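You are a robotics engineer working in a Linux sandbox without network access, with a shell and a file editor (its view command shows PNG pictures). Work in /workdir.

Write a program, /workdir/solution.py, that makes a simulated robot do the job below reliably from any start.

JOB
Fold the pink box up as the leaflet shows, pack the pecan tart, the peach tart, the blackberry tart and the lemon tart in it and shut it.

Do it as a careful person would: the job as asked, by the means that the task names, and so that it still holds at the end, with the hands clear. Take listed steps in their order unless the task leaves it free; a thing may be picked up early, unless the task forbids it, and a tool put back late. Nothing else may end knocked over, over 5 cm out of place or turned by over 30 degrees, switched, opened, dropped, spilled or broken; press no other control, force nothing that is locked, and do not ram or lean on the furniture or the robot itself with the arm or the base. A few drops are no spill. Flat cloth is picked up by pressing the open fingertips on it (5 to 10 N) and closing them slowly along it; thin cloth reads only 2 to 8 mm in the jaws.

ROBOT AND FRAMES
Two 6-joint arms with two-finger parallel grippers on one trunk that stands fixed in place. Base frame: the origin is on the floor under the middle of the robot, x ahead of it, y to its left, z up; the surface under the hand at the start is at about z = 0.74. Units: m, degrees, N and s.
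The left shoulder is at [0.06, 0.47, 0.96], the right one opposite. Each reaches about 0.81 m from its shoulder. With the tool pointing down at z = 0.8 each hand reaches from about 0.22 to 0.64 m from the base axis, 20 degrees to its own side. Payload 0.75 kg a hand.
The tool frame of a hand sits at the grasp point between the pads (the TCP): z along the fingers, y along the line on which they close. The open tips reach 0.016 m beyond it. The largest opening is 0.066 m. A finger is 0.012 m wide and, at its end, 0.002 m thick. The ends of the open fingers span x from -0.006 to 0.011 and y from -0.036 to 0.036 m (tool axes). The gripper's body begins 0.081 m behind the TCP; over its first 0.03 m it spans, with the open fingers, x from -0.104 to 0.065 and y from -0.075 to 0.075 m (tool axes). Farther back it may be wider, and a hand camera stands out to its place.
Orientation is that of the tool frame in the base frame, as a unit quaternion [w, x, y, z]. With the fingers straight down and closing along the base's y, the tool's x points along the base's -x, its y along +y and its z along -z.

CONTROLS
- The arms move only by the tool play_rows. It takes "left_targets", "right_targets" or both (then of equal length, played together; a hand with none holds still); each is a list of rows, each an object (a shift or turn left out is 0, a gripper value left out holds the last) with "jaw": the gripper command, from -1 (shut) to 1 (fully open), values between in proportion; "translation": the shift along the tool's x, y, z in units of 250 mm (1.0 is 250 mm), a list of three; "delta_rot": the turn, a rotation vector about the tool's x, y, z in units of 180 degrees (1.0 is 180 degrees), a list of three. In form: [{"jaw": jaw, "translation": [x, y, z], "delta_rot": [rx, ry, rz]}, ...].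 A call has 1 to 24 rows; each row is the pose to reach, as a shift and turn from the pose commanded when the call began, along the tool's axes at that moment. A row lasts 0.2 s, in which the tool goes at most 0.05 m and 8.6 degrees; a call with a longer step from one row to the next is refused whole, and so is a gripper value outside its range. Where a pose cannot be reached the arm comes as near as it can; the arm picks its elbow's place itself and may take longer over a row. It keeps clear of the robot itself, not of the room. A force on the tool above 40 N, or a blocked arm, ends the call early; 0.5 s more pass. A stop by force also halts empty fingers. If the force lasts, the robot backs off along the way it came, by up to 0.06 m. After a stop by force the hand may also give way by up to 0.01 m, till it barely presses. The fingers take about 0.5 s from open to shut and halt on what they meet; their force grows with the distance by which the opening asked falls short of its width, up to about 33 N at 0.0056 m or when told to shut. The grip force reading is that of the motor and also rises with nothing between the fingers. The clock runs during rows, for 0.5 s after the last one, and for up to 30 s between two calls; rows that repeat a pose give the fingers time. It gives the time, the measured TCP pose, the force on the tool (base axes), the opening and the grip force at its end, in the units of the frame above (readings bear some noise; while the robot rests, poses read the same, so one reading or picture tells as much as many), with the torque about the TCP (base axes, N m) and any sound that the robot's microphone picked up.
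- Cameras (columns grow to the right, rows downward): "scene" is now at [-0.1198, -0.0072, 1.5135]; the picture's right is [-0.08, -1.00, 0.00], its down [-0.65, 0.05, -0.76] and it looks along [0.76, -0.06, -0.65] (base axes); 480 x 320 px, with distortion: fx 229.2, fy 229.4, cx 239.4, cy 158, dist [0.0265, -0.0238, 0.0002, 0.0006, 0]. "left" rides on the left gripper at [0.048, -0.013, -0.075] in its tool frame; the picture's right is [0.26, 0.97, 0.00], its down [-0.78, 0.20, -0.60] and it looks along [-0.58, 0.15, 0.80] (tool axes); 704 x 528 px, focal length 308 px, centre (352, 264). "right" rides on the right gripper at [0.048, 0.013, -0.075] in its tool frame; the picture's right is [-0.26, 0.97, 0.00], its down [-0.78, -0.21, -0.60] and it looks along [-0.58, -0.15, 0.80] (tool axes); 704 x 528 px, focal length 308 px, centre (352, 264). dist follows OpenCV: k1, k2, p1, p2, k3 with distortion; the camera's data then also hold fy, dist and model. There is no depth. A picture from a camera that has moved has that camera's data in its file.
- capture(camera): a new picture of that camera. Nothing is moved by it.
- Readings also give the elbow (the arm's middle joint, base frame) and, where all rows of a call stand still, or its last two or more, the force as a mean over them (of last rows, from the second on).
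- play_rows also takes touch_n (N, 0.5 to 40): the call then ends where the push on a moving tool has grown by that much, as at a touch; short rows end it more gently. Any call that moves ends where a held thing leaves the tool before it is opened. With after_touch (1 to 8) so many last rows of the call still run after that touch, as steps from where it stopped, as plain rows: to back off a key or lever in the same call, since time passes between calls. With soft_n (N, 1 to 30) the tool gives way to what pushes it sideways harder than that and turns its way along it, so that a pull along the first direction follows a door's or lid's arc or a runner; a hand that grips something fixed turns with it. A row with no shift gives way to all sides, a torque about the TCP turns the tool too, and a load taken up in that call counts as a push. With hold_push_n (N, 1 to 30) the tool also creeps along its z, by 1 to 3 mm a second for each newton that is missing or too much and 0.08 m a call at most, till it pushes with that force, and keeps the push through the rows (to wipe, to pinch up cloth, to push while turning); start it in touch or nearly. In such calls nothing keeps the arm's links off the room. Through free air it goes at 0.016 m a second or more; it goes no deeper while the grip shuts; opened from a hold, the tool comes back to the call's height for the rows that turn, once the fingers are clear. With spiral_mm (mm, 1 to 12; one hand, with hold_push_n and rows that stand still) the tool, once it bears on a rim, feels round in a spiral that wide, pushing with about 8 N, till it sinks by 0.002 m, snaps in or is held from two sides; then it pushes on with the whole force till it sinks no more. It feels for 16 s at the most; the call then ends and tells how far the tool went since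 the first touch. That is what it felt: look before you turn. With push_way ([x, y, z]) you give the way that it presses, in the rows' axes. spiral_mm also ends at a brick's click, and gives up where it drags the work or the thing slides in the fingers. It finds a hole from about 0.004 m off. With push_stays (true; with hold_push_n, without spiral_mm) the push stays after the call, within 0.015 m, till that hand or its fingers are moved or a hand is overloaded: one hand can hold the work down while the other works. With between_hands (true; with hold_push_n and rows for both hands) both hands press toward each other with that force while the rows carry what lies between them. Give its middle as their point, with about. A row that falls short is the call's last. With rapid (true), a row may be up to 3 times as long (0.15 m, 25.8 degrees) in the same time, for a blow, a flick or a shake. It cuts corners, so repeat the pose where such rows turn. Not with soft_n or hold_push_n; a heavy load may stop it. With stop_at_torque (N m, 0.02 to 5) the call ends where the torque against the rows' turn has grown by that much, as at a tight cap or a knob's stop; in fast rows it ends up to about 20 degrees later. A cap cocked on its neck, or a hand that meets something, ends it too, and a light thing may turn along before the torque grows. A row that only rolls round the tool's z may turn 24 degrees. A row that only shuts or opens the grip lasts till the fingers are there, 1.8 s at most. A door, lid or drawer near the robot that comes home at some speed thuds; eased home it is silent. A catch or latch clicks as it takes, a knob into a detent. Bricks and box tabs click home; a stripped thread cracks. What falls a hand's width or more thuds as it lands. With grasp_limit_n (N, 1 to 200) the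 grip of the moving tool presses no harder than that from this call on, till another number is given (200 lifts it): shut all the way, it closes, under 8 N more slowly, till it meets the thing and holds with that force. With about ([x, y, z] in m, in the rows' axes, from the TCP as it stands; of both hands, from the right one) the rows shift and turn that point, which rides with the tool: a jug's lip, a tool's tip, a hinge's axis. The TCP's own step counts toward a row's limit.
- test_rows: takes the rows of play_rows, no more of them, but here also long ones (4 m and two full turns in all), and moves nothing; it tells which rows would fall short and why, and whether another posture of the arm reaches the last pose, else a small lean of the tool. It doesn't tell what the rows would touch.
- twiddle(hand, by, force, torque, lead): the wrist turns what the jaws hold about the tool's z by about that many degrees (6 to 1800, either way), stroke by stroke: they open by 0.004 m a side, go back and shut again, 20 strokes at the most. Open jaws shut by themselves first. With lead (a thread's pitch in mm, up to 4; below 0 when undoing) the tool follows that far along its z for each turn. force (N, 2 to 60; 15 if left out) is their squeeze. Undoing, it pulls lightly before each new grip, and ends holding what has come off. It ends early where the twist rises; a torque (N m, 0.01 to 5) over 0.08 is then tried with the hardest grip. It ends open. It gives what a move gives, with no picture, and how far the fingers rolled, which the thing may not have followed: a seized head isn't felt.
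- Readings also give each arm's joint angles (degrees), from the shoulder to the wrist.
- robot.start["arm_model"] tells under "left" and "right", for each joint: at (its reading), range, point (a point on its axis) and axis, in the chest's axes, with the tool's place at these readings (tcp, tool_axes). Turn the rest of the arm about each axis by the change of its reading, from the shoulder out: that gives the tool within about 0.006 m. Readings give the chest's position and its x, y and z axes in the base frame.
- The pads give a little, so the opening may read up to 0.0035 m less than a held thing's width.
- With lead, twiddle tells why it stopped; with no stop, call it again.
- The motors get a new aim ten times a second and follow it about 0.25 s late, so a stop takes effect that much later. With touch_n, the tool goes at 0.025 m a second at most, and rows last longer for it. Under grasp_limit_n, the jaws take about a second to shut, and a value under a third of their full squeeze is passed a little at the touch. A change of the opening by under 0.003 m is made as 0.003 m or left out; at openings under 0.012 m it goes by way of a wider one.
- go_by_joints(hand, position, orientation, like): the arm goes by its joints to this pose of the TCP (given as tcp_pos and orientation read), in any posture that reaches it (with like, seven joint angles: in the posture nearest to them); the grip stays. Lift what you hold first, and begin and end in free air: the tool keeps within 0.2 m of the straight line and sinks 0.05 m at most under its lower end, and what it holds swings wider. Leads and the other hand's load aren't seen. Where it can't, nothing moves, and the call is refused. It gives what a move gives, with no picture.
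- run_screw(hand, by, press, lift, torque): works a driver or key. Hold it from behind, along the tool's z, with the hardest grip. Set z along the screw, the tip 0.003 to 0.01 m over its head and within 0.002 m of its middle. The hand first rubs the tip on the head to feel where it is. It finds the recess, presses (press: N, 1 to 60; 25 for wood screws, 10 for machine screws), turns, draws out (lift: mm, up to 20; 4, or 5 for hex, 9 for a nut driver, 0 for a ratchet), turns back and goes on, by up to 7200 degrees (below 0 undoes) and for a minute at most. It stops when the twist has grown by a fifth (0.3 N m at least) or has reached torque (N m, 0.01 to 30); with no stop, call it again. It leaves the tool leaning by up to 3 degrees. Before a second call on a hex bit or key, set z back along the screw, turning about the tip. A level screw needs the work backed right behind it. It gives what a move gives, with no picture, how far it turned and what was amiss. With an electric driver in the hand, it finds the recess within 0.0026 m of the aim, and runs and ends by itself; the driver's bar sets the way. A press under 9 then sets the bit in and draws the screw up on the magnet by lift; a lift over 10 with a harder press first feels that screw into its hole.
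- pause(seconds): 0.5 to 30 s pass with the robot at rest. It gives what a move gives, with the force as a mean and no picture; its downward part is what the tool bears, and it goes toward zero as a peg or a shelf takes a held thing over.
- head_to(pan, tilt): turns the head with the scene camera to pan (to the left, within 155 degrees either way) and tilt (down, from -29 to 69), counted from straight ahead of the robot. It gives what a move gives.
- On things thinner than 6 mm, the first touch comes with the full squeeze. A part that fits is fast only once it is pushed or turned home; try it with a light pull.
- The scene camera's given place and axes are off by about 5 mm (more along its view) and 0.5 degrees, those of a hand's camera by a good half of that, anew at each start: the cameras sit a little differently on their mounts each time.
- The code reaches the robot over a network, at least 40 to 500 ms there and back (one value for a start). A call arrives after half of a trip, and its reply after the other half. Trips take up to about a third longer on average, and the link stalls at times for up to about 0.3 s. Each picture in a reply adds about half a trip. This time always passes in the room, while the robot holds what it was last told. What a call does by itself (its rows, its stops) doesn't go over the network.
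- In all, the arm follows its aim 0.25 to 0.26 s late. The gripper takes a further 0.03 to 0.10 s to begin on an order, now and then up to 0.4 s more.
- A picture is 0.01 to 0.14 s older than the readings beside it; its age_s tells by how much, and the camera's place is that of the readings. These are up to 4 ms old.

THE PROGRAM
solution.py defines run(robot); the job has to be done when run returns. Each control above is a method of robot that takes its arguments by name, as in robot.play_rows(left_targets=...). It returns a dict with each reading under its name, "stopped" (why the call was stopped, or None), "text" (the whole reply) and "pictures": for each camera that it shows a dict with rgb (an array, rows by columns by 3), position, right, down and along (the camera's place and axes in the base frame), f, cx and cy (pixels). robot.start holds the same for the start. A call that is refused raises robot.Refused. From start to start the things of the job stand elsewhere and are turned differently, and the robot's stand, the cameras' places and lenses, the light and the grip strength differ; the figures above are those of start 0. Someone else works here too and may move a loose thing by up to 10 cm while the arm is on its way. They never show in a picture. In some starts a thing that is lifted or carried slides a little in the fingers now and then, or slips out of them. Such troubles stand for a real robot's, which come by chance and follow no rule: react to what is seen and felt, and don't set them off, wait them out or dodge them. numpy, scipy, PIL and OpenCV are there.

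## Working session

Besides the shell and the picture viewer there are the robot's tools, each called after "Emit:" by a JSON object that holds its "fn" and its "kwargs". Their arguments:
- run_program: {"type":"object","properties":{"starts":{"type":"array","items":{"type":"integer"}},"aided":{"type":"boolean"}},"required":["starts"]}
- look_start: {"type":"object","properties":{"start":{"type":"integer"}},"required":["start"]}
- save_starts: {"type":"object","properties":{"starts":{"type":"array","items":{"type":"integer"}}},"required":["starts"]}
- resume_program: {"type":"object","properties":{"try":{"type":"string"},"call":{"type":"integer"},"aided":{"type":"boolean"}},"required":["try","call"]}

Start 0 reads:
time: 0.0
left_tcp_pos: [0.3512, 0.0254, 0.9686]
left_orientation: [-0.004, 0.003, 1.0, 0.008]
left_ft_force: [-0.3, 0.8, 0.2]
left_wrist_torque: [-0.04, 0.0, -0.04]
left_width: 0.066
left_grip_force: 0.0
left_joint angles: [56.8, 39.1, 0.0, 48.5, 0.0, 93.5, 56.4]
left_elbow: [0.189, 0.273, 1.155]
right_tcp_pos: [0.4022, -0.4342, 1.0047]
right_orientation: [-0.007, -0.001, 1.0, -0.001]
right_ft_force: [0.0, 0.1, 0.1]
right_wrist_torque: [0.02, 0.0, -0.03]
right_width: 0.066
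right_grip_force: 0.1
right_joint angles: [6.0, -1.3, 0.0, 102.2, 0.0, 79.9, 5.8]
right_elbow: [0.1119, -0.4649, 1.261]
chest position: [-0.0001, 0.0001, 0.9599]
chest axes: [[1.0, -0.0004, 0.0], [0.0004, 1.0, 0.0], [0.0, 0.0, 1.0]]
head pan, tilt: [-4.7, 40.4]
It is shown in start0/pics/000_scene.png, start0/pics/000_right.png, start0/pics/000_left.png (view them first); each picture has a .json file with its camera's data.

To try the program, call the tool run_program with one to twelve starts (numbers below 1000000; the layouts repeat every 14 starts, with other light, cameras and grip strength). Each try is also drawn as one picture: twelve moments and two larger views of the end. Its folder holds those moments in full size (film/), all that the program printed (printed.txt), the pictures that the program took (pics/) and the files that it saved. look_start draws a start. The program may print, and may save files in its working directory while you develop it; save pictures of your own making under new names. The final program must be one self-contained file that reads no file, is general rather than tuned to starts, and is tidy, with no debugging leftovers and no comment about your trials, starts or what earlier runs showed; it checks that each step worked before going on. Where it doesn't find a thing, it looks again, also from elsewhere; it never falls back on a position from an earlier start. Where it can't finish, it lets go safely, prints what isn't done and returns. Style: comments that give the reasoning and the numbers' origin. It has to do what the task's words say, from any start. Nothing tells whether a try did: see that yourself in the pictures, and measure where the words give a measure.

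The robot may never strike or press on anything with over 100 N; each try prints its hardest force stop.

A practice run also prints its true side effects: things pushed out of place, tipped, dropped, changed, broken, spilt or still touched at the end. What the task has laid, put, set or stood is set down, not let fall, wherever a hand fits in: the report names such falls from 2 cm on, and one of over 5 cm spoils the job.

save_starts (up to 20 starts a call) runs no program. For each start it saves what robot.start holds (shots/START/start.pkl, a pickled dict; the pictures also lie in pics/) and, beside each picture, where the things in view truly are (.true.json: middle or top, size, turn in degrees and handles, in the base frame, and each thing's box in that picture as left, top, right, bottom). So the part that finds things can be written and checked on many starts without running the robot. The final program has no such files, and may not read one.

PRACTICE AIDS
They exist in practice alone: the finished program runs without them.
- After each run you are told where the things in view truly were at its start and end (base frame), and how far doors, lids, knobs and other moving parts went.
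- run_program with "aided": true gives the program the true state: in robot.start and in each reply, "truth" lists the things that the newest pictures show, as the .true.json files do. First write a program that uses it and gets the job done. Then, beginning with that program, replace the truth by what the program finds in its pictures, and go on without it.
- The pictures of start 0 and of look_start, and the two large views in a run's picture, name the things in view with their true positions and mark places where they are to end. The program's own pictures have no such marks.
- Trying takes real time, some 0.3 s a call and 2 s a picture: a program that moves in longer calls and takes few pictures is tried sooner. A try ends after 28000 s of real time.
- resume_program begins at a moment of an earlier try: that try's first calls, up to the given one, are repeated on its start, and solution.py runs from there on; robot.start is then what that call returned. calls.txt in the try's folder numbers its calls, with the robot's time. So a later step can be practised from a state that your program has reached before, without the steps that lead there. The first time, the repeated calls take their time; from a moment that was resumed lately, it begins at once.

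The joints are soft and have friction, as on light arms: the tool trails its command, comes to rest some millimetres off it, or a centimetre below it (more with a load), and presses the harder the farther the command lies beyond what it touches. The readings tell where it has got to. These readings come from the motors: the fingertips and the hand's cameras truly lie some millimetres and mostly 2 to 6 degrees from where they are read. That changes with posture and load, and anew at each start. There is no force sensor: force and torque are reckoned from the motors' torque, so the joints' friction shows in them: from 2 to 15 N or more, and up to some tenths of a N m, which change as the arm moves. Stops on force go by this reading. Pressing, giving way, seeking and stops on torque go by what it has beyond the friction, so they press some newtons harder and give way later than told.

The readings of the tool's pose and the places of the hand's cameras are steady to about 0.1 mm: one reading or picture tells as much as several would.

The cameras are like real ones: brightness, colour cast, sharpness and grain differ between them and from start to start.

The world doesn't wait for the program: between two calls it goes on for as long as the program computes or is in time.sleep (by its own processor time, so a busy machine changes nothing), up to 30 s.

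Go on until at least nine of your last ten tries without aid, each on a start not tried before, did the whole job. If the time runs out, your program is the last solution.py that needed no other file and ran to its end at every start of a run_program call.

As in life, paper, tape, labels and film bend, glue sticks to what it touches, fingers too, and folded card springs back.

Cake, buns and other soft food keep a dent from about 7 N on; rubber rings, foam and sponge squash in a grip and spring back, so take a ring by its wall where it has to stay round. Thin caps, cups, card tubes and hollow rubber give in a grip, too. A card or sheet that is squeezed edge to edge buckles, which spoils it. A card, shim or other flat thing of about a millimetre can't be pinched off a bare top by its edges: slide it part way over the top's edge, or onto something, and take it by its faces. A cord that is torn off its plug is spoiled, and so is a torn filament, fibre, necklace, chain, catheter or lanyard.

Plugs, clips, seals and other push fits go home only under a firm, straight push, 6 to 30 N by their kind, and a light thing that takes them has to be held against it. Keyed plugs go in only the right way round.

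```bash
cd /workdir && ls -laR . | head -50 && cat start0/pics/*.json
```

```text
.:
total 16
drwxr-xr-x  4 agent agent 4096 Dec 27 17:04 .
drwxr-xr-x 22 root  root  4096 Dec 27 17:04 ..
drwxr-xr-x  2 agent agent 4096 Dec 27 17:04 pics
drwxr-xr-x  3 agent agent 4096 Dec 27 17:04 start0

./pics:
total 8
drwxr-xr-x 2 agent agent 4096 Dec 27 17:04 .
drwxr-xr-x 4 agent agent 4096 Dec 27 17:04 ..

./start0:
total 12
drwxr-xr-x 3 agent agent 4096 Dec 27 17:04 .
drwxr-xr-x 4 agent agent 4096 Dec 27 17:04 ..
drwxr-xr-x 2 agent agent 4096 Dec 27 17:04 pics

./start0/pics:
total 1324
drwxr-xr-x 2 agent agent   4096 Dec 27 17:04 .
drwxr-xr-x 3 agent agent   4096 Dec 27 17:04 ..
-rw-r--r-- 1 agent agent    197 Jan  1  1970 000_left.json
-rw-r--r-- 1 agent agent 557572 Jan  1  1970 000_left.png
-rw-r--r-- 1 agent agent    200 Jan  1  1970 000_right.json
-rw-r--r-- 1 agent agent 553168 Jan  1  1970 000_right.png
-rw-r--r-- 1 agent agent    279 Jan  1  1970 000_scene.json
-rw-r--r-- 1 agent agent 213373 Jan  1  1970 000_scene.png
{"position": [0.3036, 0.0124, 1.0437], "right": [-0.2513, 0.9678, 0.017], "down": [0.7809, 0.1923, 0.5943], "along": [0.5718, 0.1626, -0.8041], "f": 308.3, "cx": 352.0, "cy": 264.0, "age_s": 0.078}{"position": [0.3552, -0.4223, 1.0795], "right": [0.254, 0.9672, -0.0042], "down": [0.7834, -0.2032, 0.5874], "along": [0.5673, -0.1525, -0.8092], "f": 308.3, "cx": 352.0, "cy": 264.0, "age_s": 0.074}{"position": [-0.1198, -0.0072, 1.5135], "right": [-0.0824, -0.9966, 0.0], "down": [-0.6456, 0.0534, -0.7618], "along": [0.7592, -0.0628, -0.6478], "f": 229.2, "cx": 239.4, "cy": 158.0, "fy": 229.4, "dist": [0.0265, -0.0238, 0.0002, 0.0006, 0], "model": "radial", "age_s": 0.081}
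```

View /workdir/start0/pics/000_scene.png

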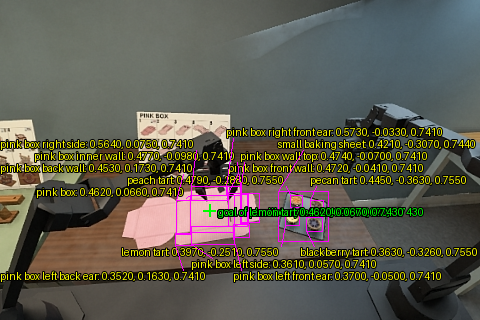

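View /workdir/start0/pics/000_right.png

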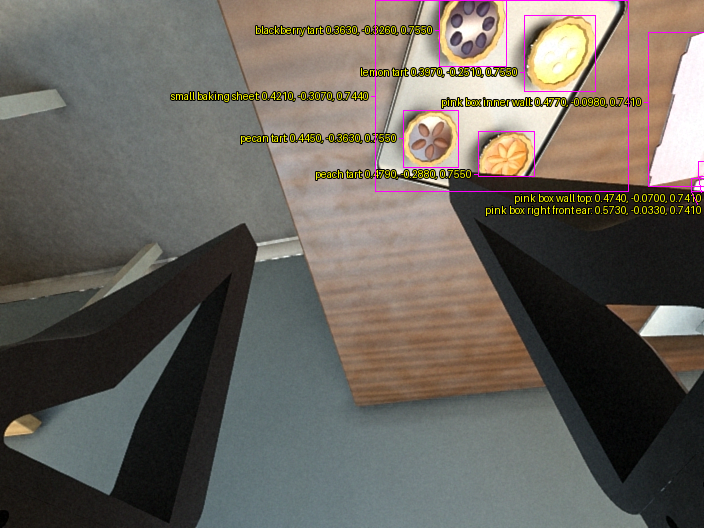

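View /workdir/start0/pics/000_left.png

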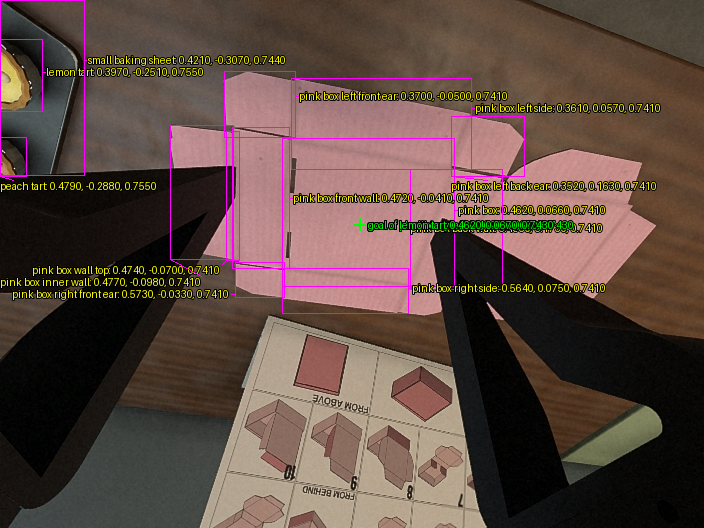

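Emit:
{"fn": "save_starts", "kwargs": {"starts": [0,1,2,3,4,5,6,7,8,9,10,11,12,13]}}

```text
shots/0: start.pkl, pics/000_scene.true.json, pics/000_right.true.json, pics/000_left.true.json
shots/1: start.pkl, pics/000_scene.true.json, pics/000_right.true.json, pics/000_left.true.json
shots/2: start.pkl, pics/000_scene.true.json, pics/000_right.true.json, pics/000_left.true.json
shots/3: start.pkl, pics/000_scene.true.json, pics/000_right.true.json, pics/000_left.true.json
shots/4: start.pkl, pics/000_scene.true.json, pics/000_right.true.json, pics/000_left.true.json
shots/5: start.pkl, pics/000_scene.true.json, pics/000_right.true.json, pics/000_left.true.json
shots/6: start.pkl, pics/000_scene.true.json, pics/000_right.true.json, pics/000_left.true.json
shots/7: start.pkl, pics/000_scene.true.json, pics/000_right.true.json, pics/000_left.true.json
shots/8: start.pkl, pics/000_scene.true.json, pics/000_right.true.json, pics/000_left.true.json
shots/9: start.pkl, pics/000_scene.true.json, pics/000_right.true.json, pics/000_left.true.json
shots/10: start.pkl, pics/000_scene.true.json, pics/000_right.true.json, pics/000_left.true.json
shots/11: start.pkl, pics/000_scene.true.json, pics/000_right.true.json, pics/000_left.true.json
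shots/12: start.pkl, pics/000_scene.true.json, pics/000_right.true.json, pics/000_left.true.json
shots/13: start.pkl, pics/000_scene.true.json, pics/000_right.true.json, pics/000_left.true.json
```

```bash
cd /workdir && nproc && free -g && python3 -c "import numpy, scipy, cv2, PIL; print(numpy.__version__, scipy.__version__, cv2.__version__, PIL.__version__)"; python3 --version; pip list 2>/dev/null | head -50
```

```text
2
               total        used        free      shared  buff/cache   available
Mem:               3           0           3           0           0           3
Swap:              0           0           0
2.3.5 1.16.1 4.12.0 12.3.0
Python 3.13.15
```

```bash
cd /workdir && ls shots/0 shots/0/pics && cat shots/0/pics/000_scene.true.json && python3 -c "
import pickle
d=pickle.load(open('shots/0/start.pkl','rb'))
for k,v in d.items():
    if k=='pictures':
        for c,p in v.items(): print(c,{kk:(vv if kk!='rgb' else vv.shape) for kk,vv in p.items()})
    else: print(k,':',v)
"
```

```text
shots/0:
pics
start.pkl

shots/0/pics:
000_left.json
000_left.png
000_left.true.json
000_right.json
000_right.png
000_right.true.json
000_scene.json
000_scene.png
000_scene.true.json
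{"time_s": 0.0, "things": [{"name": "pink box", "centre": [0.462, 0.066, 0.741], "size": [0.153, 0.163, 0.003], "yaw": 5.0, "tilt": 0, "foot_top_z": [0.74, 0.743], "box": [190, 195, 234, 232]}, {"name": "pecan tart", "centre": [0.445, -0.363, 0.755], "size": [0.051, 0.051, 0.022], "yaw": 66.0, "tilt": 0, "foot_top_z": [0.744, 0.766], "box": [310, 200, 323, 213]}, {"name": "pink box inside", "top": [0.462, 0.067, 0.743], "size": [0.126, 0.126], "yaw": 5.0}, {"name": "peach tart", "centre": [0.479, -0.288, 0.755], "size": [0.051, 0.051, 0.022], "yaw": 103.0, "tilt": 0, "foot_top_z": [0.744, 0.766], "box": [290, 195, 302, 207]}, {"name": "blackberry tart", "centre": [0.363, -0.326, 0.755], "size": [0.051, 0.051, 0.022], "yaw": 140.0, "tilt": 0, "foot_top_z": [0.744, 0.766], "box": [306, 217, 322, 231]}, {"name": "lemon tart", "centre": [0.397, -0.251, 0.755], "size": [0.051, 0.051, 0.022], "yaw": 177.0, "tilt": 0, "foot_top_z": [0.744, 0.766], "box": [285, 212, 299, 225]}, {"name": "pink box left side", "centre": [0.361, 0.057, 0.741], "moves": "turns", "axis": [-0.09, 1.0, 0.0], "pivot": [0.386, 0.059, 0.741], "now": -0.0, "shut_open": [90.0, 0.0], "box": [191, 226, 234, 244]}, {"name": "pink box left front ear", "centre": [0.37, -0.05, 0.741], "handles": [[0.382, -0.072, 0.741]], "moves": "turns", "axis": [-1.0, -0.09, 0.0], "pivot": [0.367, -0.021, 0.741], "now": -0.0, "shut_open": [90.0, 0.0], "box": [233, 224, 249, 237]}, {"name": "pink box front wall", "centre": [0.472, -0.041, 0.741], "moves": "turns", "axis": [-1.0, -0.09, 0.0], "pivot": [0.469, -0.015, 0.741], "now": -0.0, "shut_open": [90.0, 0.0], "box": [228, 193, 247, 226]}, {"name": "pink box left back ear", "centre": [0.352, 0.163, 0.741], "handles": [[0.36, 0.186, 0.741]], "moves": "turns", "axis": [1.0, 0.09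, 0.0], "pivot": [0.353, 0.135, 0.741], "now": 0.0, "shut_open": [90.0, 0.0], "box": [175, 233, 191, 245]}, {"name": "pink box wall top", "centre": [0.474, -0.07, 0.741], "moves": "turns", "axis": [-1.0, -0.09, 0.0], "pivot": [0.474, -0.066, 0.741], "now": -0.0, "shut_open": [90.0, 0.0], "box": [240, 194, 248, 223]}, {"name": "pink box inner wall", "centre": [0.477, -0.098, 0.741], "handles": [[0.478, -0.115, 0.741]], "moves": "turns", "axis": [-1.0, -0.09, 0.0], "pivot": [0.474, -0.073, 0.741], "now": 0.0, "shut_open": [90.0, 0.0], "box": [241, 193, 259, 222]}, {"name": "small baking sheet", "centre": [0.421, -0.307, 0.744], "size": [0.17, 0.19, 0.009], "yaw": 66.0, "tilt": 0, "foot_top_z": [0.74, 0.749], "box": [278, 191, 328, 241]}, {"name": "pink box back wall", "centre": [0.453, 0.173, 0.741], "moves": "turns", "axis": [1.0, 0.09, 0.0], "pivot": [0.455, 0.147, 0.741], "now": -0.0, "shut_open": [90.0, 0.0], "box": [176, 200, 190, 234]}, {"name": "pink box right side", "centre": [0.564, 0.075, 0.741], "moves": "turns", "axis": [0.09, -1.0, 0.0], "pivot": [0.539, 0.072, 0.741], "now": -0.0, "shut_open": [90.0, 0.0], "box": [191, 186, 227, 200]}, {"name": "pink box right front ear", "centre": [0.573, -0.033, 0.741], "handles": [[0.571, -0.055, 0.741]], "moves": "turns", "axis": [-1.0, -0.09, 0.0], "pivot": [0.571, -0.003, 0.741], "now": -0.0, "shut_open": [90.0, 0.0], "box": [226, 186, 241, 195]}]}stopped : None
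text : time: 0.0
left_tcp_pos: [0.3512, 0.0254, 0.9686]
left_orientation: [-0.004, 0.003, 1.0, 0.008]
left_ft_force: [-0.3, 0.8, 0.2]
left_wrist_torque: [-0.04, 0.0, -0.04]
left_width: 0.066
left_grip_force: 0.0
left_joint angles: [56.8, 39.1, 0.0, 48.5, 0.0, 93.5, 56.4]
left_elbow: [0.189, 0.273, 1.155]
right_tcp_pos: [0.4022, -0.4342, 1.0047]
right_orientation: [-0.007, -0.001, 1.0, -0.001]
right_ft_force: [0.0, 0.1, 0.1]
right_wrist_torque: [0.02, 0.0, -0.03]
right_width: 0.066
right_grip_force: 0.1
right_joint angles: [6.0, -1.3, 0.0, 102.2, 0.0, 79.9, 5.8]
right_elbow: [0.1119, -0.4649, 1.261]
chest position: [-0.0001, 0.0001, 0.9599]
chest axes: [[1.0, -0.0004, 0.0], [0.0004, 1.0, 0.0], [0.0, 0.0, 1.0]]
head pan, tilt: [-4.7, 40.4]
time : 0.0
left_tcp_pos : [0.3512, 0.0254, 0.9686]
left_orientation : [-0.004, 0.003, 1.0, 0.008]
left_ft_force : [-0.3, 0.8, 0.2]
left_wrist_torque : [-0.04, 0.0, -0.04]
left_width : 0.066
left_grip_force : 0.0
left_joint angles : [56.8, 39.1, 0.0, 48.5, 0.0, 93.5, 56.4]
left_elbow : [0.189, 0.273, 1.155]
right_tcp_pos : [0.4022, -0.4342, 1.0047]
right_orientation : [-0.007, -0.001, 1.0, -0.001]
right_ft_force : [0.0, 0.1, 0.1]
right_wrist_torque : [0.02, 0.0, -0.03]
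right_width : 0.066
right_grip_force : 0.1
right_joint angles : [6.0, -1.3, 0.0, 102.2, 0.0, 79.9, 5.8]
right_elbow : [0.1119, -0.4649, 1.261]
chest position : [-0.0001, 0.0001, 0.9599]
chest axes : [[1.0, -0.0004, 0.0], [0.0004, 1.0, 0.0], [0.0, 0.0, 1.0]]
head pan, tilt : [-4.7, 40.4]
scene {'position': array([-0.1198, -0.0072,  1.5135]), 'right': array([-0.0824, -0.9966,  0.    ]), 'down': array([-0.6456,  0.0534, -0.7618]), 'along': array([ 0.7592, -0.0628, -0.6478]), 'f': 229.2, 'cx': 239.4, 'cy': 158.0, 'fy': 229.4, 'dist': array([ 0.0265, -0.0238,  0.0002,  0.0006,  0.    ]), 'model': 'radial', 'age_s': 0.081, 'rgb': (320, 480, 3)}
right {'position': array([ 0.3552, -0.4223,  1.0795]), 'right': array([ 0.254 ,  0.9672, -0.0042]), 'down': array([ 0.7834, -0.2032,  0.5874]), 'along': array([ 0.5673, -0.1525, -0.8092]), 'f': 308.3, 'cx': 352.0, 'cy': 264.0, 'age_s': 0.074, 'rgb': (528, 704, 3)}
left {'position': array([0.3036, 0.0124, 1.0437]), 'right': array([-0.2513,  0.9678,  0.017 ]), 'down': array([0.7809, 0.1923, 0.5943]), 'along': array([ 0.5718,  0.1626, -0.8041]), 'f': 308.3, 'cx': 352.0, 'cy': 264.0, 'age_s': 0.078, 'rgb': (528, 704, 3)}
arm_model : {'left': {'at': [56.79, 39.06, 0.0, 48.48, -0.05, 93.51, 56.43], 'range': [[-175.0, 175.0], [-104.0, 70.0], [0.0, 0.0], [2.0, 178.0], [-175.0, 175.0], [-105.0, 126.0], [-175.0, 175.0]], 'point': [[0.06, 0.47, -0.048], [0.06, 0.47, 0.0], [0.06, 0.47, 0.0], [0.1889, 0.2732, 0.1954], [0.2983, 0.106, 0.204], [0.3531, 0.0224, 0.2083], [0.3521, 0.0241, 0.1036]], 'axis': [[0.0, 0.0, -1.0], [0.8366, 0.5478, 0.0], [0.0, 0.0, 0.0], [0.8366, 0.5478, 0.0], [-0.5473, 0.8359, -0.0429], [0.8366, 0.5478, 0.0008], [0.0094, -0.0158, 0.9998]], 'slides': [False, False, False, False, False, False, False], 'tcp': [0.3513, 0.0256, 0.0086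], 'tool_axes': [[-0.9999, 0.0053, 0.0087], [0.0055, 0.9999, 0.0158], [-0.0086, 0.0158, -0.9998]]}, 'right': {'at': [5.96, -1.31, 0.0, 102.24, 0.01, 79.89, 5.82], 'range': [[-175.0, 175.0], [-104.0, 70.0], [0.0, 0.0], [2.0, 178.0], [-175.0, 175.0], [-105.0, 126.0], [-175.0, 175.0]], 'point': [[0.06, -0.47, -0.0481], [0.06, -0.47, 0.0], [0.06, -0.47, 0.0], [0.1124, -0.4645, 0.3013], [0.3077, -0.4441, 0.2634], [0.4054, -0.434, 0.2444], [0.4039, -0.4341, 0.1397]], 'axis': [[0.0, 0.0, 1.0], [-0.1038, 0.9946, 0.0], [0.0, 0.0, 0.0], [-0.1038, 0.9946, 0.0], [0.9766, 0.1019, -0.1896], [-0.1038, 0.9946, 0.0002], [-0.0142, -0.0012, -0.9999]], 'slides': [False, False, False, False, False, False, False], 'tcp': [0.4026, -0.4342, 0.0447], 'tool_axes': [[-0.9999, -0.0015, 0.0134], [-0.0015, 1.0, -0.0012], [-0.0134, -0.0012, -0.9999]]}}
```

```bash
cd /workdir && mkdir -p dbg && python3 -c "
from PIL import Image
ims=[Image.open(f'shots/{i}/pics/000_scene.png') for i in range(14)]
W=Image.new('RGB',(480*3,320*5))
for i,im in enumerate(ims): W.paste(im,((i%3)*480,(i//3)*320))
W.save('dbg/scenes.png')
"
```

```text
(no output)
```

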